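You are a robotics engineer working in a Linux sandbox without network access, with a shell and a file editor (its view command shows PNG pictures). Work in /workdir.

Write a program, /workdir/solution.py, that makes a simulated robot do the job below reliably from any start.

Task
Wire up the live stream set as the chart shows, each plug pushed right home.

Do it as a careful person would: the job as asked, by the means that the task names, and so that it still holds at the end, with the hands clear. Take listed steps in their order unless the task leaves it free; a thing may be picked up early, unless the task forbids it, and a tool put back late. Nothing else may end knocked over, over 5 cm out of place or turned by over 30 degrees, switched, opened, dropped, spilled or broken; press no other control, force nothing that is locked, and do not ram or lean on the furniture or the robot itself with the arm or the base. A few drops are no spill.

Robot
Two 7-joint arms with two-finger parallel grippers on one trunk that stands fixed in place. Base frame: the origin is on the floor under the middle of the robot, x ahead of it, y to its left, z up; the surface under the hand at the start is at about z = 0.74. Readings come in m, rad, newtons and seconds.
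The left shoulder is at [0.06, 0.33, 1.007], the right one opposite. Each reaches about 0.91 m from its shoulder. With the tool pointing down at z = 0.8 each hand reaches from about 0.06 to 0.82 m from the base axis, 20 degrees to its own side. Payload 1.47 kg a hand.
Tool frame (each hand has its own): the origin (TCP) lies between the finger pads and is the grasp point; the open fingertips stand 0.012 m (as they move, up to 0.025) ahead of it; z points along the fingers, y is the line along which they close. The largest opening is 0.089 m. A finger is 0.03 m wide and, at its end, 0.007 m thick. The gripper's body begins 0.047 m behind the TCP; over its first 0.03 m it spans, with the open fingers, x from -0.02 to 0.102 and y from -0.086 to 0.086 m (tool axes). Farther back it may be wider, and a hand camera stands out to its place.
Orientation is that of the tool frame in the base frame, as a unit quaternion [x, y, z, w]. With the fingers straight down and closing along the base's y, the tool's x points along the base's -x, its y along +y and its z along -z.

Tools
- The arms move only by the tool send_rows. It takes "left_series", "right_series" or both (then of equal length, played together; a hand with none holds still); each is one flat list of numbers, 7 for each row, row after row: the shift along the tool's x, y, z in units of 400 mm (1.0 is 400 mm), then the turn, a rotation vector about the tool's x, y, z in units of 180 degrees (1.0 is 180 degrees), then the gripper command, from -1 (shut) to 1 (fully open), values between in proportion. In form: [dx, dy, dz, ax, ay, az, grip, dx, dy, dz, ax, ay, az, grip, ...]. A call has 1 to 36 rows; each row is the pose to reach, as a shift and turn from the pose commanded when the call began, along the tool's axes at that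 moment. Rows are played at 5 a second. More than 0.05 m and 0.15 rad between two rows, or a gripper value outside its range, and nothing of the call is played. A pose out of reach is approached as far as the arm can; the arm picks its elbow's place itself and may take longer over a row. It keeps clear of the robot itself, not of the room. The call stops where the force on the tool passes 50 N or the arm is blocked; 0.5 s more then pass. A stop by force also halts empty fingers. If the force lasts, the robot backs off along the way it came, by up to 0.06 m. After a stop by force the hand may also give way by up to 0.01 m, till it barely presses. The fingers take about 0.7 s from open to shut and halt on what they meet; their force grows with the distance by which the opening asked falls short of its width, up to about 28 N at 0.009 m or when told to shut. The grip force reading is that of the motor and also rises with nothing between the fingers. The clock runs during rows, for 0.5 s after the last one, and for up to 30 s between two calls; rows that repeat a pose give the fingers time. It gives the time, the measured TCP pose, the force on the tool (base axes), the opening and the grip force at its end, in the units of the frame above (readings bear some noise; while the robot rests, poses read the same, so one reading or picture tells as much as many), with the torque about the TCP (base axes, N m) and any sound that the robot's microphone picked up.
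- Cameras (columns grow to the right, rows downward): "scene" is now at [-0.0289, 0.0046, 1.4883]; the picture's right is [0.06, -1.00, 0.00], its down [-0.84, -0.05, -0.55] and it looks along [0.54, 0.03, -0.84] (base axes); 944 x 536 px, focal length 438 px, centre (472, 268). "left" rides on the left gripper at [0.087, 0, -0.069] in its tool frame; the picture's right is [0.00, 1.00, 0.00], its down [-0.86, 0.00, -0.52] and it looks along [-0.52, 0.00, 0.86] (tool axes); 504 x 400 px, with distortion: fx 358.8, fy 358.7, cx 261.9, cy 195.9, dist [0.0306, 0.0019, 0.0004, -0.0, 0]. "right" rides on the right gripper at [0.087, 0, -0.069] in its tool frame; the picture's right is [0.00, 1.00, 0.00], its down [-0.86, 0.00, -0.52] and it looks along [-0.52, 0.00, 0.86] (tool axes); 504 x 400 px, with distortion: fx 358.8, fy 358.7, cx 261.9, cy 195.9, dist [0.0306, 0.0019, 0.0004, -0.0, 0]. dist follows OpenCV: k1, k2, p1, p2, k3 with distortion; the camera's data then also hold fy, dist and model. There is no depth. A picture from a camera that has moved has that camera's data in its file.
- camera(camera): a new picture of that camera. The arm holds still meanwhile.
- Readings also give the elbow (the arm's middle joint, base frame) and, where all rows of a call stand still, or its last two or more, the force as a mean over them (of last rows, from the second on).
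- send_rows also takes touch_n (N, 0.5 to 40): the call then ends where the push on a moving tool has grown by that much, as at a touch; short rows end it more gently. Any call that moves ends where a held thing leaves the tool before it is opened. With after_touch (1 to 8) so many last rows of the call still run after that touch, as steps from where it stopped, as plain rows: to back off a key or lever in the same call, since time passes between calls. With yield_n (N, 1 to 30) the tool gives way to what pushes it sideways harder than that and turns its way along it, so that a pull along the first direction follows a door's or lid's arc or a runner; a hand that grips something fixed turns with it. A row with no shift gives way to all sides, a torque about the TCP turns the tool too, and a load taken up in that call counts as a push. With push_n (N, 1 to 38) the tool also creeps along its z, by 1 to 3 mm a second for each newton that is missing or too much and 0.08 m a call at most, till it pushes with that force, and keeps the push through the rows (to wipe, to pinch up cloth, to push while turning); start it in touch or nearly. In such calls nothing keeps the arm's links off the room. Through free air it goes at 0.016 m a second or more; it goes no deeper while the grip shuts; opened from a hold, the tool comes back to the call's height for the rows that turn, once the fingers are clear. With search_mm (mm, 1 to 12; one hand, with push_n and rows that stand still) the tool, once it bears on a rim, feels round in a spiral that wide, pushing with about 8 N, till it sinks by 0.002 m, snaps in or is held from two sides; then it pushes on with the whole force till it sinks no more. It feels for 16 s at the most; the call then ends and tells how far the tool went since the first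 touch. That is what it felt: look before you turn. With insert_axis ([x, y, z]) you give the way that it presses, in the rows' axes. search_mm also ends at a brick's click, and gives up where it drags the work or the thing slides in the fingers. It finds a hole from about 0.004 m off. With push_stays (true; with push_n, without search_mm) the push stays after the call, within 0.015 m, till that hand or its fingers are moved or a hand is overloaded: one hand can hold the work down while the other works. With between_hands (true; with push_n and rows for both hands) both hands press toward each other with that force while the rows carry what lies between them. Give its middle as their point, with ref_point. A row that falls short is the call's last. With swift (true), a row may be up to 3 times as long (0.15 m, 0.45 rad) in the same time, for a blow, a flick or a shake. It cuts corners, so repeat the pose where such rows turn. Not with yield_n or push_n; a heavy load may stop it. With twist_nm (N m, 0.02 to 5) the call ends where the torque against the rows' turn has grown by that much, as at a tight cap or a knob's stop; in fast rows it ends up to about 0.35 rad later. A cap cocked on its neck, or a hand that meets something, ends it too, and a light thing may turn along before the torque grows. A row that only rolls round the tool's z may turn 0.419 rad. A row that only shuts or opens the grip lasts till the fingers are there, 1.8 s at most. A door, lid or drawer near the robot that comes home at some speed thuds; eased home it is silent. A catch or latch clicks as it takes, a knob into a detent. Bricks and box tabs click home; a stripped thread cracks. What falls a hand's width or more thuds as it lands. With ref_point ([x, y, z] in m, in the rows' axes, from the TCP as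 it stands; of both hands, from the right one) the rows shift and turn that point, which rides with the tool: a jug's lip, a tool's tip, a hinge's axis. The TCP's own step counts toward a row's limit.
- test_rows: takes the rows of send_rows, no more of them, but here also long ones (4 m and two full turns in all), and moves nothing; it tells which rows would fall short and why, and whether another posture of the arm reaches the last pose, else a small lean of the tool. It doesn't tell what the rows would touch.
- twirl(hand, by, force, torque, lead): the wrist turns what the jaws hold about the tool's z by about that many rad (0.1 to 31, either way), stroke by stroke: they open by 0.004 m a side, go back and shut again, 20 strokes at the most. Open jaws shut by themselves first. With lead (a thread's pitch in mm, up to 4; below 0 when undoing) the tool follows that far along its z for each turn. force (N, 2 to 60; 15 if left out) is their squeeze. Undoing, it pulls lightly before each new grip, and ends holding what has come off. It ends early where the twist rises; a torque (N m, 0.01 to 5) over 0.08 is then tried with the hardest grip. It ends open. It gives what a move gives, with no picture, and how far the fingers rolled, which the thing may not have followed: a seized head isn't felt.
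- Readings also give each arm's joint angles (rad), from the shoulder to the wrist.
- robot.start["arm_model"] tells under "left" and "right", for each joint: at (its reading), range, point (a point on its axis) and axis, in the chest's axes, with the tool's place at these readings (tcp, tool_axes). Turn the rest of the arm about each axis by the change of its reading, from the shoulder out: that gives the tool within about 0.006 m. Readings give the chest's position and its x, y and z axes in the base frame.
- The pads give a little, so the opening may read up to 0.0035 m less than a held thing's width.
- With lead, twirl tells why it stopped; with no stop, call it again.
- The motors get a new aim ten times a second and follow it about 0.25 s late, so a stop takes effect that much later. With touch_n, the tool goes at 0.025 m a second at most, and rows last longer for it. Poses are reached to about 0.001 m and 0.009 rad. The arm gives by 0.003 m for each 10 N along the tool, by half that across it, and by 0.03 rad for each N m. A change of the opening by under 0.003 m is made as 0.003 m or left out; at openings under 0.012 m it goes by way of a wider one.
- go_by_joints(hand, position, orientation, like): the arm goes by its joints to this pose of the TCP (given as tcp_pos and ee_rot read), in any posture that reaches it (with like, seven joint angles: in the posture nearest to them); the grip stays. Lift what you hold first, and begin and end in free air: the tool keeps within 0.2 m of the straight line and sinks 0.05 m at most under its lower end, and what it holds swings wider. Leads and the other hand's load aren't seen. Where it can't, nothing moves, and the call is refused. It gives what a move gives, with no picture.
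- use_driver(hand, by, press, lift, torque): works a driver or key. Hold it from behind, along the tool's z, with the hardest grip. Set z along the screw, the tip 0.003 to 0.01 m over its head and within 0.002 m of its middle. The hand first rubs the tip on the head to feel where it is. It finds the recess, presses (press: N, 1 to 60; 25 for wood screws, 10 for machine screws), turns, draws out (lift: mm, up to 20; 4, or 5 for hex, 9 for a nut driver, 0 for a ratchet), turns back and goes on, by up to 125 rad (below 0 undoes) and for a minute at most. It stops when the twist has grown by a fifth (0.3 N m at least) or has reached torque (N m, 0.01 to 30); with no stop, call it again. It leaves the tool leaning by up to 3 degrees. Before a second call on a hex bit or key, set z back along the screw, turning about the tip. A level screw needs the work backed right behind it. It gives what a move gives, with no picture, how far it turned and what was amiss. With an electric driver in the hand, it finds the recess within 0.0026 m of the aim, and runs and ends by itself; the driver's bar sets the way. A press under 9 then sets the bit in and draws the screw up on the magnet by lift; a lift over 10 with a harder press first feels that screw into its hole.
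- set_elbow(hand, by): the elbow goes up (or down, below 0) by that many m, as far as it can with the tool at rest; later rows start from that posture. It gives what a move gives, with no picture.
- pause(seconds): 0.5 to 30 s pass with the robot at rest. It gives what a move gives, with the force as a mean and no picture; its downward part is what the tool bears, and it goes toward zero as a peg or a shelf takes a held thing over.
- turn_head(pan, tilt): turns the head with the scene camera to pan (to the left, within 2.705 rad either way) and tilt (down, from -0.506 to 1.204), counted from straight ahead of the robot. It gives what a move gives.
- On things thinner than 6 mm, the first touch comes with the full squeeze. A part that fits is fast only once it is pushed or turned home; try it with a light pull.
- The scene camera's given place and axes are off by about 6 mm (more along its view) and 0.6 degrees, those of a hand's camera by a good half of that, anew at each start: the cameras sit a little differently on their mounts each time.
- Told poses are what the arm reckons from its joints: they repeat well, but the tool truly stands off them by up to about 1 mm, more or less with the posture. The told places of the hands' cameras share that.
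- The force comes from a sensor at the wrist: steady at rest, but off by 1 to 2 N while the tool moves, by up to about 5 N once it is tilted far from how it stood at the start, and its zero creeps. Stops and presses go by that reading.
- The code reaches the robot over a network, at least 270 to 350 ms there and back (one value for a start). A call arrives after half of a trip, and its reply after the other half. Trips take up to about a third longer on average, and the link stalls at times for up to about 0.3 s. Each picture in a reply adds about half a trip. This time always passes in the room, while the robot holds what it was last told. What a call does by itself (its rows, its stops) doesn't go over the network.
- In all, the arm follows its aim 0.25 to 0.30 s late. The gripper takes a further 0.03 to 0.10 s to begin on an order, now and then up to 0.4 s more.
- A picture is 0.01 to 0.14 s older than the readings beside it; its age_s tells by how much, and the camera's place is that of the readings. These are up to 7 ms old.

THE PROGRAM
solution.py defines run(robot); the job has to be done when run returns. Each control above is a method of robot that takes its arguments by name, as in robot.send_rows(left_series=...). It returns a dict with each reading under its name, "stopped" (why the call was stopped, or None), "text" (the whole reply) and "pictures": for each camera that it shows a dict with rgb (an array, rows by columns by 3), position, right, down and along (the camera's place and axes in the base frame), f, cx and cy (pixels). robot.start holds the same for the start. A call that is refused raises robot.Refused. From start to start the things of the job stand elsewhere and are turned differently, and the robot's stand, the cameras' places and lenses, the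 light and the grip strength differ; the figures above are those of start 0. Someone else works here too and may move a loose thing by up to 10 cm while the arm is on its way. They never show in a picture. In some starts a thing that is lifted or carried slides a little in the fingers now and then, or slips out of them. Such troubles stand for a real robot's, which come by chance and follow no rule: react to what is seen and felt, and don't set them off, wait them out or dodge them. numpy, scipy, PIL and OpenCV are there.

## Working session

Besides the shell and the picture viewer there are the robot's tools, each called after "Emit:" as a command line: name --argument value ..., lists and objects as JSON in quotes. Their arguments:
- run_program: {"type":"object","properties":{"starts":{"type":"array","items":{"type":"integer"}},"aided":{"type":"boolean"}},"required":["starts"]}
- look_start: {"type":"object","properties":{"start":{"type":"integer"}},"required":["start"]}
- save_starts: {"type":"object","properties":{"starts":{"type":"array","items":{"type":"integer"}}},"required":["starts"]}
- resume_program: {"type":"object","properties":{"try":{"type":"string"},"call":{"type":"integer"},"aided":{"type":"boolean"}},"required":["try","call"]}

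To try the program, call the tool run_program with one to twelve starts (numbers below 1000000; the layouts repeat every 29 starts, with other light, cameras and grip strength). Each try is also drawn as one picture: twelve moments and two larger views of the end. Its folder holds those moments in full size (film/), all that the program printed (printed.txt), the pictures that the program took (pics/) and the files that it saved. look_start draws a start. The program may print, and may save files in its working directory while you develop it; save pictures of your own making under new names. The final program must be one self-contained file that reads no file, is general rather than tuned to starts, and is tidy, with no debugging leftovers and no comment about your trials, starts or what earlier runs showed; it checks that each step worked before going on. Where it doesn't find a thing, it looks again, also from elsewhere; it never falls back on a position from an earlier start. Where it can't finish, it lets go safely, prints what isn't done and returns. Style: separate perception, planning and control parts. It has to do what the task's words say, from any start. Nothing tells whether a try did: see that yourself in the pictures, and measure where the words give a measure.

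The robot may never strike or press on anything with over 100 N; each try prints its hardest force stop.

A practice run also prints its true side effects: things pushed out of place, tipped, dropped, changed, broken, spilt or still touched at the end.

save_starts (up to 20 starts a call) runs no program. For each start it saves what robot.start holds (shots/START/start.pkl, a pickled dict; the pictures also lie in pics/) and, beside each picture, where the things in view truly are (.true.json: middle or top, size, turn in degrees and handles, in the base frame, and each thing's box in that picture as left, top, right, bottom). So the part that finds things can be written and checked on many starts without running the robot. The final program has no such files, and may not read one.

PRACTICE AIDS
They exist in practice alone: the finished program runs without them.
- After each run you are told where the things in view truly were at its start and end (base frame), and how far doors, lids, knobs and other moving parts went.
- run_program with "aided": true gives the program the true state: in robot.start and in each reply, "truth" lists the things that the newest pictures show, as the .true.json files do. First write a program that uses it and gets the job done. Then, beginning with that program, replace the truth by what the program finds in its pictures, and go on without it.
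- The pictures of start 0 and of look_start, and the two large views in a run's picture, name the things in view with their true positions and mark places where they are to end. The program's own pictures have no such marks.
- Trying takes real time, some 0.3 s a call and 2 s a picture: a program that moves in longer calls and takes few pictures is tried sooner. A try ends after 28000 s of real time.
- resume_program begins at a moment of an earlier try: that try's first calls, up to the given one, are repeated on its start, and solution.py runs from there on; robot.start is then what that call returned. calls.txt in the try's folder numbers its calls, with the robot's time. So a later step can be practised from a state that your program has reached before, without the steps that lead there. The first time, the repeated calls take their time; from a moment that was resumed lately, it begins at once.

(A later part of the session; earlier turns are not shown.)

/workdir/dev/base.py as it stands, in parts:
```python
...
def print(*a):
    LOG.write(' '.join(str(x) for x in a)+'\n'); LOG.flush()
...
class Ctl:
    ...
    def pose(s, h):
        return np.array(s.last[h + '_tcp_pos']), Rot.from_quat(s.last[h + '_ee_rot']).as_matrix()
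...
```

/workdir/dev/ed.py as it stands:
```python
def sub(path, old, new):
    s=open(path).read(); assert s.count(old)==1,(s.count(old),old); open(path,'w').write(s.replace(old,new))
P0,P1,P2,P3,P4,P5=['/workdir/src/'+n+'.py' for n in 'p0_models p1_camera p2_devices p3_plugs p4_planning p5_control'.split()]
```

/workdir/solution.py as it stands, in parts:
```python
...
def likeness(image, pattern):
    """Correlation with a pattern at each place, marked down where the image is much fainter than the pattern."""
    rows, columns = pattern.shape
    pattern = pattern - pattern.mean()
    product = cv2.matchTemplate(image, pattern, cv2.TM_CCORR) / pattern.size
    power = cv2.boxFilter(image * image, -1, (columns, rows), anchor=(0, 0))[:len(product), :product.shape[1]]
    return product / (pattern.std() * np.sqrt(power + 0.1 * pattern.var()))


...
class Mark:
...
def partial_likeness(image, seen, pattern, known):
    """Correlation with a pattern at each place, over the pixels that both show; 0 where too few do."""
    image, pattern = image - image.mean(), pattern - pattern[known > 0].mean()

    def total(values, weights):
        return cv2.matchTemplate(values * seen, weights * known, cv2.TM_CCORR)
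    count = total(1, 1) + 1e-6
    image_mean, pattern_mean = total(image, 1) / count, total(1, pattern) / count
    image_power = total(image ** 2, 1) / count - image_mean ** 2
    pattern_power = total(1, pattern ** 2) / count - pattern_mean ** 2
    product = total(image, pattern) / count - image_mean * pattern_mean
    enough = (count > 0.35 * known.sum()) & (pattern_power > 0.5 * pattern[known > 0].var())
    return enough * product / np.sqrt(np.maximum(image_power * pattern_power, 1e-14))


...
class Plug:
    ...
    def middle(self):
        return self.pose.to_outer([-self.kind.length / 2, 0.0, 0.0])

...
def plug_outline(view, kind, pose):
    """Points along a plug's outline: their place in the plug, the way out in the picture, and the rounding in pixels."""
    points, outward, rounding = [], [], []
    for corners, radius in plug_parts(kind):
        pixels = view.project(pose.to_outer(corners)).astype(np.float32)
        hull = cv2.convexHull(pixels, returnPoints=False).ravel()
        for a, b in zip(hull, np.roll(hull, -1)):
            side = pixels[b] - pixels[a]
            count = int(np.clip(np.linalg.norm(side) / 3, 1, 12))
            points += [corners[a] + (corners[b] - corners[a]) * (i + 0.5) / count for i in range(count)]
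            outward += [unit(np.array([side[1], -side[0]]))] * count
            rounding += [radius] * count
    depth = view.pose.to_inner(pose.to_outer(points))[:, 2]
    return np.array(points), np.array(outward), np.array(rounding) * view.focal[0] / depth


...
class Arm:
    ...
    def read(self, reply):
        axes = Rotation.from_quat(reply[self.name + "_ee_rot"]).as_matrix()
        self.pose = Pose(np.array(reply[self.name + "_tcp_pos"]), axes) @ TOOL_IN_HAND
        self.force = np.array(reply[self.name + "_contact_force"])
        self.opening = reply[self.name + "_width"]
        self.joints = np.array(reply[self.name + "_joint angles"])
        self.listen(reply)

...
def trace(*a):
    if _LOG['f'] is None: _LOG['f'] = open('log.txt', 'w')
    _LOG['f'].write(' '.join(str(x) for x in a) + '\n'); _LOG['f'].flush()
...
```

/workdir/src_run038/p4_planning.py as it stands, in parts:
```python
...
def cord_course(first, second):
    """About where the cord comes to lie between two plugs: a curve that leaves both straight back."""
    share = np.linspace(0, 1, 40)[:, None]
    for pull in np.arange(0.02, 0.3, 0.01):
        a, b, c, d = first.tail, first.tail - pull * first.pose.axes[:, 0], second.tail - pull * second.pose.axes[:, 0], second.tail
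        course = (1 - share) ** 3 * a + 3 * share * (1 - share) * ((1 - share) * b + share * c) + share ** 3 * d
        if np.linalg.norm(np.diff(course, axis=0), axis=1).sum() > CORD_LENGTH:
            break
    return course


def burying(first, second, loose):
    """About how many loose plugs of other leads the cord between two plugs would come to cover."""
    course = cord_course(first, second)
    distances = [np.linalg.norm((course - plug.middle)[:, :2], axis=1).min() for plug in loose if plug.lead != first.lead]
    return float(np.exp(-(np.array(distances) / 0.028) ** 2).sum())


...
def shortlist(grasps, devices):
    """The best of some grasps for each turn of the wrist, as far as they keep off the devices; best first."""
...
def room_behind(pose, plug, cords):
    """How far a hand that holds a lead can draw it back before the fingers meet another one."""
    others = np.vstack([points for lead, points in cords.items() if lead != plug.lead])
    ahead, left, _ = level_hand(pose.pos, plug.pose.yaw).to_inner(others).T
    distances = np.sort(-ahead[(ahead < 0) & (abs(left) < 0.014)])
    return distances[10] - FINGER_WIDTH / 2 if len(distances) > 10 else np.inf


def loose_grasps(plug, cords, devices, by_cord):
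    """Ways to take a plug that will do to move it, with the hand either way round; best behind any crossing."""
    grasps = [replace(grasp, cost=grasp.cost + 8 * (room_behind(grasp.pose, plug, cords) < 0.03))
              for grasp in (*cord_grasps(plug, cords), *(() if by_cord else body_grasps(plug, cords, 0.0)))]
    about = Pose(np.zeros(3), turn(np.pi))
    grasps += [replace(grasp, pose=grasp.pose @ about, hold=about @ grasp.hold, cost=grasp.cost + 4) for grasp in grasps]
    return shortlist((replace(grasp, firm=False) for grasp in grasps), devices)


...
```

```bash
cd /workdir; sed -n 1,400p src/p5_control.py
```

```text
# =============================================================================
# Control
# =============================================================================

TOOL_IN_HAND = Pose(np.zeros(3), np.diag([-1.0, 1.0, -1.0]))
ROW_UNITS = np.array([0.4] * 3 + [np.pi] * 3)
MAX_ROWS = 36
REST_POSTURE = (-0.1, -0.7, -0.4, 2.55, -0.3, 1.3, -2.2)     # joint angles at the parking place
REACHING_POSTURE = (0.0, 0.4, 0.4, 2.0, -0.15, 1.0, -2.0)    # and with the elbow up and forward
STEADYING_FORCE = 22.0
SNAG_FORCE, BUMP_FORCE = 4.0, 15.0   # a cord has caught on another; the hand has met something solid
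HOME_GAP = 0.7 * MM          # a plug that is seen nearer than this is home
LOOSENED_GAP = 2.2 * MM      # one that was felt to be home counts as home up to this
MAX_FETCHES, MAX_REGRIPS = 14, 8     # how often one plug is taken up from the table, and in its socket
FAIR_SHOVE = 0.012           # a device that has been pushed farther than this is drawn back, and then held
MAX_SHOVE = 0.040            # and one that has gone this far all the same is left alone


class Setback(Exception):
    """A step didn't work out, and the plug has to be taken up anew."""


class Arm:
    """One arm with its gripper and camera."""

    def __init__(self, robot, name):
        self.robot, self.name = robot, name
        self.snapped = False         # whether a plug was heard to snap home
        self.read(robot.start)
        self.aim, self.asked_opening, self.free_force = self.pose, MAX_OPENING, self.force
        self.camera_fix = Pose(np.zeros(3), np.eye(3))
        self.white, self.view = None, None

    @property
    def load(self):
        """The force with which the hand pushes."""
        return self.free_force - self.force

    def listen(self, reply):
        self.snapped |= "snap" in str(reply.get("heard"))

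    def read(self, reply):
        axes = Rotation.from_quat(reply[self.name + "_ee_rot"]).as_matrix()
        self.pose = Pose(np.array(reply[self.name + "_tcp_pos"]), axes) @ TOOL_IN_HAND
        self.force = np.array(reply[self.name + "_contact_force"])
        self.opening = reply[self.name + "_width"]
        self.joints = np.array(reply[self.name + "_joint angles"])
        self.listen(reply)

    def series(self, poses):
        start, grip = self.aim @ TOOL_IN_HAND, 2 * self.asked_opening / MAX_OPENING - 1
        rows = [np.r_[start.change_to(pose @ TOOL_IN_HAND) / ROW_UNITS, grip] for pose in poses]
        return {self.name + "_series": np.concatenate(rows).tolist()}

    def can_reach(self, poses):
        path = interpolate(self.name, [self.aim, *poses], 0.5, 1.5)
        verdict = self.robot.test_rows(**self.series(path))
        trace("      test", self.name, mm(poses[-1].pos), deg(hand_angles(self.name, poses[-1])), verdict["text"][:200])
        return "every row is in reach" in verdict

    def play(self, poses, **options):
        """Send poses as rows. Returns why the arm was stopped, or None."""
        while poses:
            within = [np.linalg.norm(self.aim.change_to(pose)[3:]) < 2.6 for pose in poses[:MAX_ROWS]]
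            count = (within + [False]).index(False)
            reply = self.robot.send_rows(**self.series(poses[:count]), **options)
            self.read(reply)
            trace_reply(self, poses[count - 1], reply)
            if reply["stopped"]:
                self.aim = self.pose
                return reply["stopped"]
            fell_short = "out of reach" in reply["text"]
            self.aim, poses = self.pose if fell_short else poses[count - 1], poses[count:]
        return None

    def move(self, *waypoints, step=0.04, opening=None, settle=1, **options):
        """Go through waypoints in free air. The next move is reckoned from where this one really ends."""
        if opening is not None:
            self.asked_opening = opening
        path = interpolate(self.name, [self.aim, *waypoints], step)
        stopped = self.play(path + path[-1:] * settle, **options)
        if stopped:
            raise Setback(f"the {self.name} hand was stopped: {stopped}")
        self.aim, self.free_force = self.pose, self.force

    def swing_to(self, pose, posture):
        """Go to a pose by the joints, to get there in about this posture. Where that is refused, stay."""
        tool = pose @ TOOL_IN_HAND
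        with suppress(self.robot.Refused):
            self.read(self.robot.go_by_joints(hand=self.name, position=tool.pos.tolist(), like=list(posture),
                                              orientation=Rotation.from_matrix(tool.axes).as_quat().tolist()))
        self.aim = self.pose
        trace("      swung", self.name, mm(self.pose.pos), mm(self.pose.pos - pose.pos), self.joints)

    def mend_posture(self):
        """At the parking place: unwind the shoulder, if it has come round toward where its joints end."""
        if abs(self.joints - REST_POSTURE)[[0, 2]].max() > 0.6:
            self.swing_to(self.aim, REST_POSTURE)

    def feel_through(self, *waypoints, force, step=4 * MM):
        """Go slowly through waypoints, until the hand meets that force. Tells whether it did."""
        return self.play(interpolate(self.name, [self.aim, *waypoints], step), touch_n=force) is not None

    def grip(self, opening):
        self.asked_opening = opening
        self.play([self.aim] * 3)

    def shift_for(self, force):
        """The change of aim that makes the hand push with this force on what it touches."""
        return arm_give(self.name, self.pose.pos) @ (force - self.load)

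    def press_down(self, force):
        """Build up a downward force on what the hand touches. Tells whether that bears it."""
        start = self.pose.pos
        for _ in range(10):
            shift = self.shift_for(-1.15 * force * UP) * [0.4, 0.4, 1.0]      # propped up, the arm is stiffer sideways
            shift *= min(6 * MM / np.linalg.norm(shift), 1.0)
            if self.play(interpolate(self.name, [self.aim, self.aim.shifted(shift)], 2 * MM)):
                return False
            if np.linalg.norm(self.pose.pos - start) > 8 * MM:
                return False
            if -self.load[2] > force:
                break
        return True

    def relax(self):
        """Stop pushing."""
        if np.linalg.norm(self.load) > 3:
            self.play(interpolate(self.name, [self.aim, self.pose], 3 * MM))

    def picture(self):
        reply = self.robot.camera(camera=self.name)
        self.listen(reply)
        return reply["pictures"][self.name]

    def look(self):
        picture = self.picture()
        self.view = View(picture, told_camera_pose(picture) @ self.camera_fix, self.white)
        self.view.hide_fingers(self.pose @ TOOL_IN_HAND, self.opening)
        trace_view(self.name, self.view, self)
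        return self.view

    def calibrate(self):
        """Find how the camera sits on the hand, by looking at the fingers against the table."""
        for x, y in ((0.40, 0.30), (0.43, 0.20), (0.39, 0.38)):
            shots = []
            for opening in (MAX_OPENING, 0.04):
                self.move(level_hand([x, y * SIDE[self.name], 0.83]), opening=opening, settle=4)
                shots.append((self.picture(), self.opening))
            self.white = table_white(shots[0][0])
            told = (self.pose @ TOOL_IN_HAND).inverse() @ told_camera_pose(shots[-1][0])
            mount = calibrate_mount(shots, told)
            trace("calibrate", self.name, mount and mm(mount.pos - told.pos), self.white)
            if mount is not None:
                self.camera_fix = told.inverse() @ mount
                return


class Job:
    """The wiring job, with what is known of the set so far."""

    def __init__(self, robot):
        self.robot = robot
        self.arms = {name: Arm(robot, name) for name in HANDS}
        self.devices = {}
        self.gaps = {}               # for each plug that is in its socket, how far it is from home
        self.felt_home = set()       # the links whose plugs have snapped in, or have stood the hardest push
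        self.loosened = set()        # the links whose plugs were home once, and may not snap again
        self.swapped = set()         # the links at which the hands change parts, as the helping one found no hold
        self.fetches, self.regrips = Counter(), Counter()
        self.shoved = Counter()      # for each device, how far it has been pushed back
        self.doubts = []             # plugs at which something went wrong
        self.scene_fix = np.zeros(6)
        self.scene = None

    @property
    def obstacles(self):
        return list(self.devices.values())

    def neighbours(self, link):
        return [device for name, device in self.devices.items() if name != link.device]

    def seat(self, link):
        return self.devices[link.device].seat(link.label)

    def seated(self, link):
        return Plug(link.lead, link.kind, self.seat(link))

    def anchor(self, link):
        return self.seated(link.mate) if link.mate in self.gaps else None

    def empty_links(self, lead):
        return [link for link in CHART if link.lead == lead and link not in self.gaps]

    def unfinished(self):
        return [link for link in CHART if link not in self.felt_home and self.gaps.get(link, np.inf) >= HOME_GAP]

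    def has_tries_left(self, link):
        return self.regrips[link] < MAX_REGRIPS if link in self.gaps else self.fetches[link] < MAX_FETCHES

    def other(self, arm):
        return next(other for other in self.arms.values() if other is not arm)

    # ---- Getting about

    def park(self, arm):
        goal = parking_pose(arm.name)
        if np.linalg.norm(arm.pose.pos - goal.pos) > 0.02:
            arm.move(*route(arm.name, arm.aim, goal, self.obstacles), opening=MAX_OPENING, settle=0)
            arm.mend_posture()

    def travel(self, arm, goal, **options):
        self.park(self.other(arm))
        arm.move(*route(arm.name, arm.aim, goal, self.obstacles), **options)

    def in_reach(self, arm, poses):
        self.park(self.other(arm))
        return arm.can_reach(poses)

    def let_go(self, arm):
        arm.relax()
        arm.grip(min(max(arm.opening + 0.012, 0.02), MAX_OPENING))
        arm.move(raised(arm.aim), step=0.02, settle=0)

    def withdraw(self, arm):
        """Leave the wiring slowly, and shed a cord that is felt to hang on the fingers."""
        start = arm.aim
        for twist in (0.0, 0.7, 1.4):
            turned = kept_clear(Pose(start.pos, turn(start.yaw + twist * SIDE[arm.name])), self.obstacles)
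            arm.move(turned, opening=MAX_OPENING, settle=4)
            if not arm.feel_through(turned.shifted([min(0.36 - turned.pos[0], 0.0), 0.0, 0.15]), force=4, step=0.02):
                return
            arm.move(turned, opening=0.04)

    # ---- Looking round

    def look_from(self, arm, pose):
        self.travel(arm, pose, opening=MAX_OPENING)
        return arm.look()

    def look_at_scene(self):
        for arm in self.arms.values():
            self.park(arm)
        picture = self.robot.camera(camera="scene")["pictures"]["scene"]
        self.scene = View(picture, told_camera_pose(picture).nudged(self.scene_fix), table_white(picture))
        trace_view("scene", self.scene, None)

    def overviews(self):
        """Views of the table: first the head's of all of it, then the hands' piece by piece."""
        yield self.scene
        for y in (0.42, 0.25, 0.08, -0.08, -0.25, -0.42):
            yield self.look_from(self.arms[hand_for((0.0, y))], level_hand([0.40, y, 0.97]))

    def measure(self, rough, nearest=0.06):
        """Take a near look at a device. Tells whether it was found."""
        middle = rough.front_point(0.0, 0.0)
        for distance, left in ((nearest, 0.0), (nearest + 0.02, 0.04), (nearest + 0.02, -0.04)):
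            pose = front_look_pose(middle, rough.yaw / 2, distance, self.obstacles).ahead(0.0, left, 0.01)
            device = measure_device(self.look_from(self.arms[hand_for(middle)], pose), rough, 0.04)
            trace("device", rough.kind.name, dev(rough), dev(device))
            if device is not None:
                self.devices[device.kind.name] = device
                return True
        return False

    def survey(self, names):
        """Find these devices, wherever they stand now."""
        missing = set(names)
        for view in self.overviews():
            rough = {name: device for name, device in find_devices(view).items() if name in missing}
            self.devices.update(rough)
            missing -= {name for name, device in rough.items() if self.measure(device)}
            if view is self.scene and len(rough) == len(DEVICES) and not missing:
                self.scene_fix += scene_correction(view, rough, self.devices)
                trace("scene fix", mm(self.scene_fix[:3]), deg(self.scene_fix[3:]))
            if not missing:
                return
        raise Setback("not found: " + ", ".join(sorted(missing)))

    def look_round(self):
        """Take a new picture of the whole table, and find again any device that has been moved."""
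        before = self.scene
        self.look_at_scene()
        lost = [device.kind.name for device in self.obstacles
                if has_moved(before, self.scene, device) and not self.measure(device, nearest=0.11)]
        if lost:
            self.survey(lost)

    # ---- Choosing a plug

    def loose_plugs(self, view, lead, least_score):
        """The plugs of a lead that a view shows outside the sockets, by the link that each is to make."""
        links = self.empty_links(lead)
        matches = find_plugs(view, lead, {link.kind for link in links}, (0.50, 0.0), (0.26, 0.66), 2 * MM)
        matches.sort(key=lambda match: 0.1 * self.doubt(match[1]) - match[0])
        trace("  loose", lead, [(round(score, 2), plug.kind.name, mm(plug.middle[:2]), deg(plug.pose.yaw)) for score, plug in matches[:len(links) + 1]])
        return pair_up(links, [plug for score, plug in matches if score > least_score], self.devices)

    def doubt(self, plug):
        return sum(other.lead == plug.lead and np.linalg.norm(other.middle - plug.middle) < 0.02
                   for other in self.doubts)

    def reluctance(self, link, loose, view):
        """Why not to take a plug next: it has given trouble, it is hemmed in, or its cord would hinder others."""
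        mate = link.mate
        buried = burying(self.seated(link), loose.get(mate, self.seated(mate)), loose.values())
        out_of_turn = 0.0 if mate in self.gaps else 0.5 if CHART.index(link) < CHART.index(mate) else 1.2
        hemmed_in = min(crowding(view, loose[link]) / 0.1, 1.0)
        errands = [(plug, self.seat(other)) for other, plug in loose.items()]
        fence = fencing(self.seated(link), self.seated(mate), errands) * (5.0 if mate in self.gaps else 1.0)
        trace("  rank", link, "buried %.2f" % buried, "hemmed %.2f" % hemmed_in, "fence", fence)
        trouble = 3 * (self.fetches[link] // 2)
        return trouble + 4 * hemmed_in + 2 * buried + fence + out_of_turn + 0.02 * CHART.index(link)

    def hide_known(self, view):
        """Hide the devices and the plugs in them, but not the empty sockets, from which a plug may hang."""
        for device in self.obstacles:
            view.hide_device(device, 4 * MM)
        for link in set(CHART) - set(self.gaps):
            view.hide(self.seated(link).corners(0.012), hidden=False)
        for link, gap in self.gaps.items():
            view.hide(self.seated(link).at(self.seat(link).ahead(-gap)).corners(4 * MM))

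    def choose_plug(self, links):
        """The loose plug to go on with, and its link. If none shows clearly, a half hidden one will do."""
        self.look_round()
        for least_score in (0.55, 0.42):
            for view in self.overviews():
                self.hide_known(view)
                loose = {link: plug for lead in sorted({link.lead for link in links})
                         for link, plug in self.loose_plugs(view, lead, least_score) if link in links}
                if loose:
                    link = min(loose, key=lambda link: self.reluctance(link, loose, view))
                    return link, loose[link]
        raise Setback("no loose plug is in sight")

    # ---- Picking it up

    def look_about(self, arm, place, offsets):
        return [self.look_from(arm, plug_look_pose(place, offset, self.obstacles)) for offset in offsets]

    def examine(self, arm, rough):
        """Look at a plug from three sides. Returns the views, the plug, and whether they agree on how it lies."""
        kinds = {link.kind for link in self.empty_links(rough.lead)}
        views = self.look_about(arm, rough.middle, PLUG_LOOKS[:1])
        near = [plug for _, plug in find_plugs(views[0], rough.lead, kinds, rough.middle, (0.02, 0.02), 1 * MM)
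                if np.linalg.norm(plug.middle - rough.middle) < 0.03]
        if not near:
            raise Setback("the plug isn't where it was seen")
        views += self.look_about(arm, near[0].middle, PLUG_LOOKS[1:])
        plug = measure_plug(views, near[0], kinds)
        trace("  examined", plug and (plug.kind.name, mm(plug.middle), deg(plug.pose.yaw), "rough off", mm(rough.middle - plug.middle)))
        return views, plug or near[0], plug is not None

    def arms_for(self, link):
        """Both arms, the better for this socket first. A flat plug's hand has to leave the other room on the device."""
        outward = 0.0 if link.kind.is_round else -2 * DEVICES[link.device].socket(link.label).offset
        first = self.arms[hand_for(self.seat(link).ahead(0.0, outward).pos)]
        return (self.other(first), first) if link in self.swapped else (first, self.other(first))

    def plan_firm_grasp(self, link, plug, cords):
        """An arm and a grasp with which a plug can be taken and pushed home, or None."""
        seat = self.seat(link)
        for arm, lean in product(self.arms_for(link), LEANS):
            for grasp in firm_grasps(plug, cords, self.obstacles, lean):
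                if self.in_reach(arm, [raised(grasp.pose), grasp.pose, raised(grasp.hand_at(seat)),
                                       *map(grasp.hand_at, rocked_poses(link.kind, seat))]):
                    return arm, grasp
        return None

    def places_for(self, link, plug, grasp):
        places = resting_places(self.scene, plug, grasp, self.seat(link), self.obstacles, self.anchor(link))
        return list(islice(spread_out(places), 8))

    def can_put_down(self, arm, grasp, place, before=()):
        goal = over_table(grasp.hand_at(place))
        return clearance(goal, 0.03, self.obstacles) > 5 * MM and self.in_reach(arm, [*before, raised(goal), goal])

    def plan_laying_out(self, link, plug, cords, unclear):
        """An arm, a grasp and a place with which a plug can be moved to where it is easier to take, or None.

        If it is unclear how the plug lies, it is taken by its cord and set down aslant, to fall on a broad side.
        """
        slant = 35 * DEG if unclear and not link.kind.is_round else 0.0
        for grasp in loose_grasps(plug, cords, self.obstacles, by_cord=unclear):
            drawn = drawn_out(grasp.pose, plug, cords, self.obstacles)
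            taking = [raised(grasp.pose), grasp.pose, drawn, raised(drawn)]
            places = self.places_for(link, plug, grasp)
            arms = [arm for arm in self.arms_for(link) if places and self.in_reach(arm, taking)]
            for place, arm in product(places, arms):
                place = place.rolled(-slant * SIDE[arm.name])
                if self.can_put_down(arm, grasp, place, taking):
                    return arm, grasp, place
        return None

    def close_on(self, arm, grasp):
        hover = grasp.pose.ahead(0.0, 0.0, 0.025)
        self.travel(arm, raised(hover), opening=grasp.opening, settle=0)
        arm.move(hover, step=0.02, touch_n=BUMP_FORCE)
        if np.linalg.norm(grasp.pose.to_inner(arm.pose.pos)[:2]) > 5 * MM:
```

```bash
cd /workdir; sed -n 401,801p src/p5_control.py; cat dev/build.py
```

```text
            raise Setback("the hand doesn't get there")
        arm.feel_through(grasp.pose, force=6)
        if arm.pose.pos[2] - grasp.pose.pos[2] > 2 * MM:
            raise Setback("the fingers came down on something")
        arm.grip(0.0)
        trace("  width", mm(arm.opening), "z", mm(arm.pose.pos[2] - grasp.pose.pos[2]))
        if arm.opening < 1 * MM:
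            raise Setback("the fingers shut on nothing")

    def pick_up(self, arm, plug, grasp):
        """Take a plug firmly. Returns the grasp as it has turned out."""
        self.close_on(arm, grasp)
        if abs(arm.opening - plug.kind.width) > 1 * MM:
            raise Setback("the fingers didn't shut on the plug alone")
        expected = (arm.pose @ grasp.hold).shifted(UP * (grasp.pose.pos[2] - arm.pose.pos[2]))
        held = measure_held(arm.look(), plug.at(expected), 0.3)
        if held is None:
            raise Setback("the plug isn't seen between the fingers")
        return replace(grasp, hold=arm.pose.inverse() @ held.pose)

    def draw_out(self, arm, plug, cords):
        start = arm.aim
        if arm.feel_through(drawn_out(start, plug, cords, self.obstacles), force=SNAG_FORCE):
            trace("  SNAG in drawing out")
            arm.move(backed_off(arm.aim, start), step=0.01, settle=0)

    def put_down(self, arm, grasp, place):
        """Carry a plug to a place and leave it there. If its cord snags on the way, leave it short of that."""
        start, goal = arm.aim, over_table(grasp.hand_at(place))
        self.park(self.other(arm))
        if arm.feel_through(*route(arm.name, start, goal, self.obstacles)[:-1], force=SNAG_FORCE, step=0.02):
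            trace("  SNAG in carrying")
            goal = kept_clear(over_table(backed_off(arm.aim, start)), self.obstacles)
        arm.feel_through(goal, force=SNAG_FORCE)
        self.let_go(arm)

    def lay_out(self, arm, link, plug, views, unclear):
        """Move a plug that can't be taken firmly as it lies: by its body if that is free, else by its cord."""
        cords = cord_tops(views + self.look_about(arm, plug.pose.ahead(-0.12).pos, PLUG_LOOKS), plug, 0.2)
        plan = self.plan_laying_out(link, plug, cords, unclear)
        if plan is None:
            raise Setback("no hand can take the plug")
        arm, grasp, place = plan
        trace_grasp(link, arm, plug, grasp, place, cords)
        self.close_on(arm, grasp)
        self.draw_out(arm, plug, cords)
        self.put_down(arm, grasp, place)

    # ---- Plugging it in

    def sight_socket(self, arm, link, grasp):
        """Carry the plug to its socket, and measure the device from beside it, where the fingers hide little."""
        for left in (0.05, -0.05, 0.07):
            before = self.seat(link).ahead(-link.kind.pin_length - 0.02, left * SIDE[arm.name])
            self.travel(arm, kept_clear(raised(grasp.hand_at(before)), self.obstacles), step=0.03)
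            view, known = arm.look(), self.devices[link.device]
            device = measure_device(view, known, 0.11)
            trace("  sight", dev(known), dev(device))
            if device is not None:
                self.devices[link.device] = device
                if np.hypot(device.x - known.x, device.y - known.y) < 0.015:
                    return view
        raise Setback("the socket isn't where it was seen")

    def check_hold(self, arm, link, grasp, view):
        expected = self.seated(link).at(arm.pose @ grasp.hold)
        held = measure_held(view, expected, 2.0)
        if held is None or abs(arm.opening - link.kind.width) > 1 * MM:
            raise Setback("the plug has slipped")
        slid, tipped = np.linalg.norm(held.middle - expected.middle), expected.pose.change_to(held.pose)[4]
        if slid > 3 * MM or abs(tipped) > 7 * DEG:
            raise Setback("the plug has slid in the fingers")

    def felt_gap(self, arm, link, grasp):
        return -self.seat(link).to_inner((arm.pose @ grasp.hold).pos)[0]

    def watch_gap(self, arm, link, grasp, earlier_gap):
        """Look how far the held plug is from home. A device that can't be made out is taken to have given way."""
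        known, earlier, view = self.devices[link.device], arm.view, arm.look()
        ahead, leftward, _ = self.seat(link).to_inner((arm.pose @ grasp.hold).pos)
        device = (track_front(earlier, view, known, link.label, leftward)
                  or refine_front(view, known, (4 * MM, 2.5 * MM), 1 * DEG)[0]
                  or known.moved(max(earlier_gap + ahead, 0.0), 0.0))
        self.devices[link.device] = device
        self.shoved[link.device] += known.frame.to_inner(device.frame.pos)[0]
        felt = self.felt_gap(arm, link, grasp)
        seen = measure_gap(view, self.seated(link), felt, 0.2)
        trace("  watch creep", mm(self.shoved[link.device]), dev(device), "felt", mm(felt), "seen", seen and mm(seen), "snap", arm.snapped)
        return felt if seen is None else seen

    def push(self, arm, link, grasp, effort, force, advance, swings):
        seat = self.seat(link)
        crept = seat.pos[2] - (arm.pose @ grasp.hold).pos[2]      # a plug that is borne down on creeps up the pads
        grasp = replace(grasp, hold=grasp.hold.shifted(crept * UP))
        load = arm.shift_for(force * seat.axes[:, 0] - effort.bearing_on(link.kind) * UP)
        poses = stroke(link.kind, arm.aim @ grasp.hold, load, advance, swings, effort.rocking)
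        if arm.play([grasp.hand_at(pose) for pose in poses]):
            raise Setback("the push was stopped")

    def work_in(self, arm, link, grasp, effort, gap):
        """Rock and push the held plug on till it snaps home or sticks, or something gives way. Returns the gap left."""
        start, lowest, level = self.seat(link).pos, arm.pose.pos[2] - max(effort.creep, 3 * MM), 0
        progress = 4 * MM if link.kind.is_round and effort is GENTLE else 1 * MM
        for _ in range(10):
            advance = np.clip(progress, 0.0, max(gap, 0.0)) + 0.8 * MM
            self.push(arm, link, grasp, effort, effort.forces[level], advance, 3)
            if arm.snapped:
                self.push(arm, link, grasp, effort, min(np.linalg.norm(arm.load), effort.forces[0]), 0.8 * MM, 1)
            before, gap = gap, self.watch_gap(arm, link, grasp, gap)
            progress = before - gap
            level += progress < 0.5 * MM
            gave_way = np.linalg.norm(self.seat(link).pos - start) > effort.creep or arm.pose.pos[2] < lowest
            if arm.snapped or level == len(effort.forces) or gave_way or gap < -2.5 * MM:
                break
        if arm.snapped or (effort is STEADIED and level == len(effort.forces) and gap < 1.5 * MM):
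            self.felt_home.add(link)
        return gap

    def steadying_plans(self, arm, link, grasp, gap):
        """How far to roll the held plug away from the other hand, and the way on which that can get onto the device."""
        helper, device = self.other(arm), self.devices[link.device]
        for roll in np.array((0.45, 0.25, 0.0) if link.kind.is_round else (0.0,)) * SIDE[helper.name]:
            home = self.seat(link).rolled(roll)
            pushed = (home.ahead(-gap), *rocked_poses(link.kind, home, STEADIED.rocking))
            poses = [grasp.hand_at(pose) for pose in pushed]
            room = min(clearance(pose, link.kind.width, self.neighbours(link)) for pose in poses)
            if roll == 0 or (room > 5 * MM and arm.can_reach(poses)):
                taken = np.vstack([pose.to_outer(hand_points(link.kind.width)) for pose in poses])
                ways = steadying_ways(helper.name, helper.aim, device, link.label, self.obstacles, taken)
                for way in islice(ways, 20):
                    if helper.can_reach([*interpolate(helper.name, way, 0.08, 0.25), way[-1].shifted(-0.015 * UP)]):
                        trace_hold(link, helper, device, roll, way[-1], taken)
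                        yield roll, way

    def roll_plug(self, arm, grasp, angle):
        if angle:
            plug = arm.aim @ grasp.hold
            arm.play([grasp.hand_at(plug.rolled(part)) for part in np.linspace(0.0, angle, 6)])

    def steady(self, helper, way):
        """Set a hand's shut fingers on a device and press it onto the table. Tells whether that worked."""
        _, ready, beside, hover, pose = way
        helper.move(ready, opening=0.0, settle=2)
        touched = helper.feel_through(beside, hover, force=8, step=0.02)
        if touched or np.linalg.norm(helper.pose.pos - hover.pos) > 4 * MM:
            return False
        helper.free_force = helper.force
        helper.feel_through(pose.shifted(-8 * MM * UP), force=4)
        trace("  steady touch", mm(helper.pose.pos - pose.pos))
        return abs(helper.pose.pos[2] - pose.pos[2]) < 6 * MM and helper.press_down(STEADYING_FORCE)

    def leave_device(self, helper, way):
        """Go back along a way, from the place on it that the hand is nearest to."""
        helper.relax()
        nearest = min(range(len(way) - 1), key=lambda index: np.linalg.norm(way[index].pos - helper.pose.pos))
        helper.move(way[nearest], step=0.01, settle=0)
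        if nearest:
            helper.move(*way[nearest - 1::-1], step=0.03, settle=0)

    def work_steadied(self, arm, link, grasp, gap):
        """Push the held plug on while the other hand holds its device. Returns the gap left, or None if it can't."""
        helper = self.other(arm)
        helper.swing_to(waiting_pose(helper.name, self.devices[link.device], self.obstacles), REACHING_POSTURE)
        for roll, way in islice(self.steadying_plans(arm, link, grasp, gap), 3):
            self.roll_plug(arm, grasp, roll)
            try:
                if self.steady(helper, way):
                    return self.work_in(arm, link, grasp, STEADIED, gap)
            finally:
                arm.relax()
                self.leave_device(helper, way)
                self.roll_plug(arm, grasp, -roll)
        return None

    def haul_back(self, arm, link, grasp, gap):
        """Draw a device back to its place by the held plug, for as long as that sticks in it. Returns the gap."""
        widest = gap + 1.5 * MM
        arm.relax()
        for _ in range(int(self.shoved[link.device] / (3 * MM))):
            arm.play(interpolate(arm.name, [arm.aim, arm.aim.shifted(-3 * MM * self.seat(link).axes[:, 0])], 1 * MM))
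            gap = self.watch_gap(arm, link, grasp, gap)
            if gap > widest or np.linalg.norm(arm.load) > 9:
                break
        arm.relax()
        return gap

    def work_home(self, arm, link, grasp):
        """Push the held plug home, if need be while the other hand holds its device. Returns the gap that is left."""
        gap = self.work_in(arm, link, grasp, GENTLE, self.felt_gap(arm, link, grasp))
        if link in self.felt_home or not has_entered(link.kind, gap) or (link in self.loosened and gap < 0.3 * MM):
            return gap
        binds = False                # a new grip frees a round plug that binds sooner than force does
        if self.shoved[link.device] > FAIR_SHOVE:
            trace("  HAUL")
            gap = self.haul_back(arm, link, grasp, gap)
        else:
            trace("  DOWN")
            gap = self.work_in(arm, link, grasp, BEARING_DOWN, gap)
            binds = link.kind.is_round and stays_in(link.kind, gap)
        if link in self.felt_home or (binds and self.regrips[link] % 2 == 0):
            return gap
        arm.relax()
        grasp = replace(grasp, hold=arm.pose.inverse() @ self.seat(link).ahead(-gap))
        left = self.work_steadied(arm, link, grasp, gap)
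        self.park(self.other(arm))
        if left is None:
            trace("  UNSTEADIED")
            self.swapped ^= {link}
            return gap if binds else self.work_in(arm, link, grasp, UNSTEADIED, gap)
        return left

    def draw_back(self, arm, link, grasp):
        """Draw the held plug clear of its socket. Tells whether it came, and wasn't held fast there."""
        arm.relax()
        back = link.kind.pin_length + 13 * MM - self.felt_gap(arm, link, grasp)
        return back <= 0 or not arm.feel_through(arm.aim.shifted(-back * self.seat(link).axes[:, 0]), force=5)

    def plug_in(self, arm, link, grasp):
        kind, sighted = link.kind, None
        for offset in AIM_OFFSETS:
            if sighted is None or np.linalg.norm(self.seat(link).pos - sighted) > 2 * MM:
                self.check_hold(arm, link, grasp, self.sight_socket(arm, link, grasp))
                sighted = self.seat(link).pos
                arm.move(raised(grasp.hand_at(self.seat(link).ahead(-kind.pin_length - 13 * MM))), step=0.02, settle=0)
            far, near, close, home = (grasp.hand_at(self.seat(link).ahead(-gap, *offset))
                                      for gap in (*(kind.pin_length + np.array([13, 6, 3]) * MM), 0.0))
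            arm.move(far, near, step=0.02, settle=2, touch_n=BUMP_FORCE)
            self.check_hold(arm, link, grasp, arm.look())
            arm.snapped = False
            arm.feel_through(close, home, force=6)
            if abs(arm.opening - kind.width) > 1.5 * MM:
                raise Setback("the plug has slipped")
            gap = self.felt_gap(arm, link, grasp)
            trace("  touch", mm(offset), "depth", mm(kind.pin_length - gap), "at", mm(self.seat(link).to_inner((arm.pose @ grasp.hold).pos)))
            if has_entered(kind, gap) or kind is USB_C:
                gap = self.work_home(arm, link, grasp)
            if link in self.felt_home or stays_in(kind, gap) or not self.draw_back(arm, link, grasp):
                self.gaps[link] = 0.0 if link in self.felt_home else max(gap, HOME_GAP)
                self.let_go(arm)
                return
        raise Setback("the plug doesn't find the socket")

    def lay_aside(self, arm, link, grasp):
        """Put a plug that is still in the fingers back on the table, unless it sticks in its socket."""
        if arm.opening < 6 * MM:
            return
        if self.draw_back(arm, link, grasp):
            places = self.places_for(link, self.seated(link), grasp)
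            place = next((place for place in places if self.can_put_down(arm, grasp, place)), grasp.pose @ grasp.hold)
            self.put_down(arm, grasp, place)
        else:
            self.gaps[link] = max(self.felt_gap(arm, link, grasp), HOME_GAP)

    def connect(self, link, rough):
        """Take a loose plug to its socket."""
        looker = self.arms[hand_for(self.seat(link).pos + rough.middle)]
        views, plug, measured = self.examine(looker, rough)
        if plug.kind is not link.kind:
            link = next(other for other in self.empty_links(link.lead) if other.kind is plug.kind)
        cords, unclear = cord_tops(views, plug, 0.06), not measured or self.doubt(rough) % 3 == 2
        plan = None if unclear else self.plan_firm_grasp(link, plug, cords)
        if plan is None:
            self.lay_out(looker, link, plug, views, unclear)
            raise Setback("the plug had to be laid out first")
        arm, grasp = plan
        trace_grasp(link, arm, plug, grasp, None, cords)
        grasp = self.pick_up(arm, plug, grasp)
        if would_hook(plug, cords):
            trace("  WOULD HOOK")
            self.draw_out(arm, plug, cords)
        try:
            self.plug_in(arm, link, grasp)
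        except Setback:
            self.lay_aside(arm, link, grasp)
            raise

    # ---- Checking

    def inspect(self, link):
        """Look how far a plug is in its socket, and note it."""
        for distance, left in ((0.03, 0.0), (0.04, 0.04), (0.04, -0.04)):
            seat = self.seat(link)
            pose = front_look_pose(seat.ahead(0.0, left).pos, seat.yaw, distance, self.obstacles)
            view = self.look_from(self.arms[hand_for(seat.pos)], pose)
            device = measure_device(view, self.devices[link.device], 0.03)
            trace("inspect", link, dev(self.devices[link.device]), dev(device))
            if device is None:
                continue
            self.devices[link.device] = device
            gaps = (measure_gap(view, self.seated(link), expected, 0.38)
                    for expected in (self.gaps[link], *np.arange(0.0, link.kind.pin_length, 4 * MM)))
            gap = next((gap for gap in gaps if gap is not None), None)
            if gap is not None:
                self.gaps[link] = max(gap, 0.0)
                if gap > LOOSENED_GAP and link in self.felt_home:
                    self.felt_home.remove(link)
                    self.loosened.add(link)
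                return
        if device is None:
            raise Setback("the socket can't be seen")
        del self.gaps[link]
        self.felt_home.discard(link)

    def plan_socket_grasp(self, link):
        """An arm and a grasp for a plug in its socket. The more the wrist leans back, the more room it leaves."""
        seat = self.seat(link)
        for arm, lean in product(self.arms_for(link), LEANS[::-1]):
            grasp = socket_grasp(link.kind, seat.ahead(-self.gaps[link]), lean)
            if self.in_reach(arm, [raised(grasp.pose), *map(grasp.hand_at, rocked_poses(link.kind, seat))]):
                return arm, grasp
        raise Setback("no hand reaches the socket")

    def press_again(self, link):
        """Grip a plug that is partly in its socket, and work it home."""
        self.inspect(link)
        if link not in self.gaps or self.shoved[link.device] > MAX_SHOVE:
            return
        if self.gaps[link] < HOME_GAP and self.regrips[link] > 2:
            return
        arm, grasp = self.plan_socket_grasp(link)
        self.close_on(arm, grasp)
        arm.snapped = False
        arm.look()
        self.gaps[link] = max(self.work_home(arm, link, grasp), HOME_GAP)
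        self.let_go(arm)

    # ---- The whole job

    def attempt(self, action, *arguments):
        """Do a step and return its result. After a setback, free the hands."""
        try:
            return action(*arguments)
        except (Setback, self.robot.Refused) as setback:
            trace("SETBACK", [str(argument)[:40] for argument in arguments[:1]], setback)
            self.free_hands()
        return None

    def free_hands(self):
        for arm in self.arms.values():
            if arm.pose.pos[2] < TRAVEL_Z - 5 * MM or arm.asked_opening == 0.0:
                self.let_go(arm)
            if arm.asked_opening < MAX_OPENING:
                self.withdraw(arm)

    def step(self, links):
        """Bring one of these links nearer to being made."""
        started = [link for link in links if link in self.gaps]
        if started:
            self.regrips[started[0]] += 1
            self.attempt(self.press_again, started[0])
            return
        choice = self.attempt(self.choose_plug, links)
        if choice is None:
            self.fetches.update(links)
            return
        link, plug = choice
        trace("NEXT", link)
        self.attempt(self.connect, link, plug)
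        self.fetches[link] += 1
        self.doubts.append(plug)

    def prepare(self):
        self.robot.turn_head(pan=0.0, tilt=0.9)
        for arm in self.arms.values():
            arm.move(level_hand([0.38, 0.30 * SIDE[arm.name], 0.98]), settle=0)
        for arm in self.arms.values():
            arm.calibrate()
        self.look_at_scene()
        self.survey(DEVICES)

    def stand_clear(self):
        self.free_hands()
        for arm in self.arms.values():
            self.park(arm)

    def do(self):
        self.prepare()
        checked = False
        while True:
            links = [link for link in self.unfinished() if self.has_tries_left(link)]
            if links:
                self.step(links)
                checked = False
            elif checked:
                return
            else:
                self.attempt(self.look_round)
                for link in sorted(self.gaps, key=lambda link: -self.seat(link).pos[1]):
                    self.attempt(self.inspect, link)
                checked = True


def run(robot):
    job = Job(robot)
    for stage in (job.do, job.stand_clear):
        try:
            stage()
        except (Setback, robot.Refused) as trouble:
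            print("Stopped:", trouble)
    for link in job.unfinished():
        print("Not done:", link)
import sys,glob,re
src=''.join(open(f).read() for f in sorted(glob.glob('/workdir/src/p*.py')))
if len(sys.argv)>1 and sys.argv[1]=='final':
    src=''.join(l for l in src.splitlines(True) if not re.match(r'\s*trace(_\w+)?\(',l))
else:
    src+=open('/workdir/dev/hooks.py').read()
compile(src,'solution.py','exec')
open('/workdir/solution.py','w').write(src); print(len(src.splitlines()),'lines')
```

```bash
cd /workdir; cat > dev/lint.py <<'EOF'
import ast,sys,re,builtins,collections
src=open('/workdir/solution.py').read()
tree=ast.parse(src)
for i,l in enumerate(src.splitlines(),1):
    if len(l)>120: print('long',i,len(l),l.strip()[:70])
    if l.rstrip()!=l: print('trailing',i)
    if 'trace' in l: print('trace?',i,l.strip())
loads=collections.Counter(n.id for n in ast.walk(tree) if isinstance(n,ast.Name) and isinstance(n.ctx,ast.Load))
attrs=collections.Counter(n.attr for n in ast.walk(tree) if isinstance(n,ast.Attribute) and isinstance(n.ctx,ast.Load))
defined=set()
for n in tree.body:
    names=[]
    if isinstance(n,(ast.Import,ast.ImportFrom)): names=[(a.asname or a.name).split('.')[0] for a in n.names]
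    elif isinstance(n,(ast.FunctionDef,ast.ClassDef)): names=[n.name]
    elif isinstance(n,ast.Assign): names=[m.id for t in n.targets for m in ast.walk(t) if isinstance(m,ast.Name)]
    defined|=set(names)
    for k in names:
        if not loads[k] and k!='run': print('unused global',k)
    if isinstance(n,ast.ClassDef):
        for m in n.body:
            if isinstance(m,ast.FunctionDef) and not m.name.startswith('__') and not attrs[m.name]: print('unused method',n.name,m.name)
            if isinstance(m,ast.AnnAssign) and not attrs[m.target.id]: print('unused field',n.name,m.target.id)
for n in ast.walk(tree):
    if isinstance(n,ast.Attribute) and isinstance(n.ctx,ast.Store) and not attrs[n.attr]: print('attr never read',n.attr,n.lineno)
    if isinstance(n,ast.FunctionDef):
        st={m.id for m in ast.walk(n) if isinstance(m,ast.Name) and isinstance(m.ctx,ast.Store)}
        st|={h.name for h in ast.walk(n) if isinstance(h,ast.ExceptHandler) and h.name}
        st|={a.arg for m in ast.walk(n) if isinstance(m,ast.arguments) for a in m.args+m.kwonlyargs+[x for x in (m.vararg,m.kwarg) if x]}
        st|={m.name for m in ast.walk(n) if isinstance(m,ast.FunctionDef) and m is not n}
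        ld={m.id for m in ast.walk(n) if isinstance(m,ast.Name) and isinstance(m.ctx,ast.Load)}
        for k in st-ld-{'_','self'}: print('unused local',n.name,k)
        for k in st&defined: print('shadows',n.name,k)
        for k in st&set(dir(builtins))-{'_'}: print('shadows builtin',n.name,k)
allst={m.id for m in ast.walk(tree) if isinstance(m,ast.Name) and isinstance(m.ctx,ast.Store)}|{a.arg for a in ast.walk(tree) if isinstance(a,ast.arg)}|{m.name for m in ast.walk(tree) if isinstance(m,(ast.FunctionDef,ast.ClassDef,ast.ExceptHandler))}|defined|set(dir(builtins))
for k in loads:
    if k not in allst: print('undefined',k)
EOF
python3 dev/build.py final; python3 dev/lint.py; python3 dev/build.py; cat dev/ed.py; cat dev/hooks.py
```

```text
2150 lines
long 822 121 """Points along a plug's outline: their place in the plug, the way out
trace? 846 pose, traced = expected.nudged(change[:6]), []
trace? 853 traced.append((view, points[clear], outward[clear],
trace? 859 for view, points, outward, edges, _ in traced]
trace? 861 fitting = min(np.sum(abs(misses) < 1.0) / count for misses, (*_, count) in zip(misses_by_view(change), traced))
long 1051 132 a, b, c, d = first.tail, first.tail - pull * first.pose.axes[:, 0], se
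long 1061 122 distances = [np.linalg.norm((course - plug.middle)[:, :2], axis=1).min
long 1176 121 grasps += [replace(grasp, pose=grasp.pose @ about, hold=about @ grasp.
shadows likeness product
shadows partial_likeness product
unused local attempt setback
2213 lines
def sub(path, old, new):
    s=open(path).read(); assert s.count(old)==1,(s.count(old),old); open(path,'w').write(s.replace(old,new))
P0,P1,P2,P3,P4,P5=['/workdir/src/'+n+'.py' for n in 'p0_models p1_camera p2_devices p3_plugs p4_planning p5_control'.split()]


# ---- dev hooks
import pickle as _pickle, time as _time
np.set_printoptions(suppress=True, linewidth=200)
_LOG = {'f': None, 'n': 0, 't': 0.0, 'truth': None}
def mm(v): return np.round(np.asarray(v, float) * 1000, 1).tolist()
def deg(v): return np.round(np.asarray(v, float) / DEG, 1).tolist()
def dev(d): return None if d is None else (mm(d.x), mm(d.y), deg(d.yaw))
def trace(*a):
    if _LOG['f'] is None: _LOG['f'] = open('log.txt', 'w')
    _LOG['f'].write(' '.join(str(x) for x in a) + '\n'); _LOG['f'].flush()
def trace_reply(arm, goal, reply):
    _LOG['t'] = reply['time']
    extra = [(k, v) for k, v in reply.items() if not k.startswith(('left', 'right', 'chest', 'head', 'text', 'pict', 'time', 'truth', 'stops')) and v is not None]
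    extra += [(k, v) for k, v in reply.items() if 'reach' in k]
    e = goal.change_to(arm.pose)
    trace('      .', arm.name[0], reply['time'], mm(arm.pose.pos), deg(hand_angles(arm.name, arm.pose)), 'err', mm(e[:3]), deg(np.linalg.norm(e[3:])), 'F', np.round(arm.force @ arm.pose.axes, 1).tolist(), 'w', mm(arm.opening), 'J', np.round(reply[arm.name + '_joint angles'], 1).tolist(), str(extra)[:230] if extra else '')
def trace_view(name, view, arm):
    _LOG['n'] += 1
    trace('      view', _LOG['n'], name)
    rgb = np.clip(view.rgb * 150, 0, 255).round().astype(np.uint8)
    _pickle.dump(dict(name=name, png=cv2.imencode('.png', rgb)[1], pos=view.pose.pos, axes=view.pose.axes, focal=view.focal, centre=view.centre, dist=view.distortion,
                      hand=arm and (arm.pose.pos, arm.pose.axes), opening=arm and arm.opening), open('view_%03d.pkl' % _LOG['n'], 'wb'))
def trace_grasp(link, arm, plug, grasp, place, cords):
    trace('  grasp', link, arm.name, 'firm' if grasp.firm else 'LOOSE' if grasp.free else 'BLOCKED', 'cost %.1f' % grasp.cost, 'open', mm(grasp.opening), 'angles', deg(hand_angles(arm.name, grasp.pose)), 'hold', mm(grasp.hold.pos), 'place', place and mm(place.pos))
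    _pickle.dump(dict(lead=plug.lead, kind=plug.kind.name, plug=(plug.pose.pos, plug.pose.axes), hand=(grasp.pose.pos, grasp.pose.axes), opening=grasp.opening, cords=np.vstack(list(cords.values()))), open('grasp_%03d.pkl' % _LOG['n'], 'wb'))
def trace_hold(link, helper, device, roll, pose, taken):
    hp = pose.to_outer(hand_points(0.0)); f = hp[hand_points(0.0)[:, 2] < 0]
    trace('  hold', link, helper.name, 'roll', round(roll, 2), 'spot', mm(device.frame.to_inner(f[f[:, 2].argmin()])[:2]), 'z', np.round(pose.axes[:, 2], 2), 'cam', np.round(-pose.axes[:, 0], 2), 'room', mm(KDTree(taken).query(hp)[0].min()))
```

```bash
cd /workdir/dev; python3 - <<'EOF'
from ed import *
sub(P2,"""    product = cv2.matchTemplate(image, pattern, cv2.TM_CCORR) / pattern.size
    power = cv2.boxFilter(image * image, -1, (columns, rows), anchor=(0, 0))[:len(product), :product.shape[1]]
    return product / (pattern.std()""","""    overlap = cv2.matchTemplate(image, pattern, cv2.TM_CCORR) / pattern.size
    power = cv2.boxFilter(image * image, -1, (columns, rows), anchor=(0, 0))[:len(overlap), :overlap.shape[1]]
    return overlap / (pattern.std()""")
sub(P2,"    product = total(image, pattern) / count","    overlap = total(image, pattern) / count")
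sub(P2,"return enough * product / np.sqrt","return enough * overlap / np.sqrt")
sub(P3,'''"""Points along a plug's outline: their place in the plug, the way out in the picture, and the rounding in pixels."""''',
 '''"""Points along a plug's outline: their place in the plug, the way out in the picture, the rounding in pixels."""''')
sub(P4,"""    share = np.linspace(0, 1, 40)[:, None]
    for pull in np.arange(0.02, 0.3, 0.01):
        a, b, c, d = first.tail, first.tail - pull * first.pose.axes[:, 0], second.tail - pull * second.pose.axes[:, 0], second.tail
""","""    share, a, d = np.linspace(0, 1, 40)[:, None], first.tail, second.tail
    for pull in np.arange(0.02, 0.3, 0.01):
        b, c = a - pull * first.pose.axes[:, 0], d - pull * second.pose.axes[:, 0]
""")
sub(P4,"""    course = cord_course(first, second)
    distances = [np.linalg.norm((course - plug.middle)[:, :2], axis=1).min() for plug in loose if plug.lead != first.lead]
""","""    course = cord_course(first, second)[:, :2]
    distances = [np.linalg.norm(course - plug.middle[:2], axis=1).min() for plug in loose if plug.lead != first.lead]
""")
sub(P4,"""    grasps = [replace(grasp, cost=grasp.cost + 8 * (room_behind(grasp.pose, plug, cords) < 0.03))
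""","""    grasps = [replace(grasp, firm=False, cost=grasp.cost + 8 * (room_behind(grasp.pose, plug, cords) < 0.03))
""")
sub(P4,"""    grasps += [replace(grasp, pose=grasp.pose @ about, hold=about @ grasp.hold, cost=grasp.cost + 4) for grasp in grasps]
    return shortlist((replace(grasp, firm=False) for grasp in grasps), devices)
""","""    turned = [replace(grasp, pose=grasp.pose @ about, hold=about @ grasp.hold, cost=grasp.cost + 4) for grasp in grasps]
    return shortlist(grasps + turned, devices)
""")
sub(P5,"""            trace("SETBACK", [str(argument)[:40] for argument in arguments[:1]], setback)
""","""            trace("SETBACK", [str(argument)[:40] for argument in arguments[:1]], setback)
            print("Taking it up anew:", setback)
""")
EOF
cd ..; tail -c 200 src/p4_planning.py | od -c | tail -3; python3 dev/build.py final; python3 dev/lint.py; grep -n -B4 "^# =====" solution.py | head -80; python3 dev/build.py
```

```text
0000260   i   s   _   r   o   u   n   d       e   l   s   e       3   .
0000300   0   )       *       M   M  \n
0000310
2151 lines
trace? 846 pose, traced = expected.nudged(change[:6]), []
trace? 853 traced.append((view, points[clear], outward[clear],
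trace? 859 for view, points, outward, edges, _ in traced]
trace? 861 fitting = min(np.sum(abs(misses) < 1.0) / count for misses, (*_, count) in zip(misses_by_view(change), traced))
17-from scipy.optimize import least_squares
18-from scipy.spatial import KDTree
19-from scipy.spatial.transform import Rotation
20-
21:# =============================================================================
22-# Models
23:# =============================================================================
--
247-        local = self.frame.to_inner(points)
248-        return min(np.linalg.norm(local - np.clip(local, low, high), axis=-1).min() for low, high in self.boxes)
249-
250-
251:# =============================================================================
252-# Perception: cameras
253:# =============================================================================
--
431-        return np.r_[np.sign(scaled) * np.sqrt(2 * np.log1p(scaled ** 2 / 2)), (trial - expected) / spread]
432-    return least_squares(terms, start, x_scale=spread, max_nfev=40).x
433-
434-
435:# =============================================================================
436-# Perception: devices
437:# =============================================================================
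--
718-    share = np.mean(read_pixels(change, now.project(points)) > 0.15)
719-    return share > 0.15
720-
721-
722:# =============================================================================
723-# Perception: leads and plugs
724:# =============================================================================
--
933-    plug, fitting = fit_plug([view], seated.at(seated.pose.ahead(-expected_gap)), (3, 1, 0.2), (1, 3, 2))
934-    return -seated.pose.to_inner(plug.pose.pos)[0] if fitting > least_fitting else None
935-
936-
937:# =============================================================================
938-# Planning
939-#
940-# A hand's pose has its origin at the TCP, x where a held plug points and z up the wrist.
941:# =============================================================================
--
1374-
1375-
1376-def stays_in(kind, gap):
1377-    return gap < kind.pin_length - (4.5 if kind.is_round else 3.0) * MM
1378:# =============================================================================
1379-# Control
1380:# =============================================================================
2214 lines
```

```bash
cd /workdir; printf '\n\n' >> src/p4_planning.py; python3 dev/build.py
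```

```text
2216 lines
```

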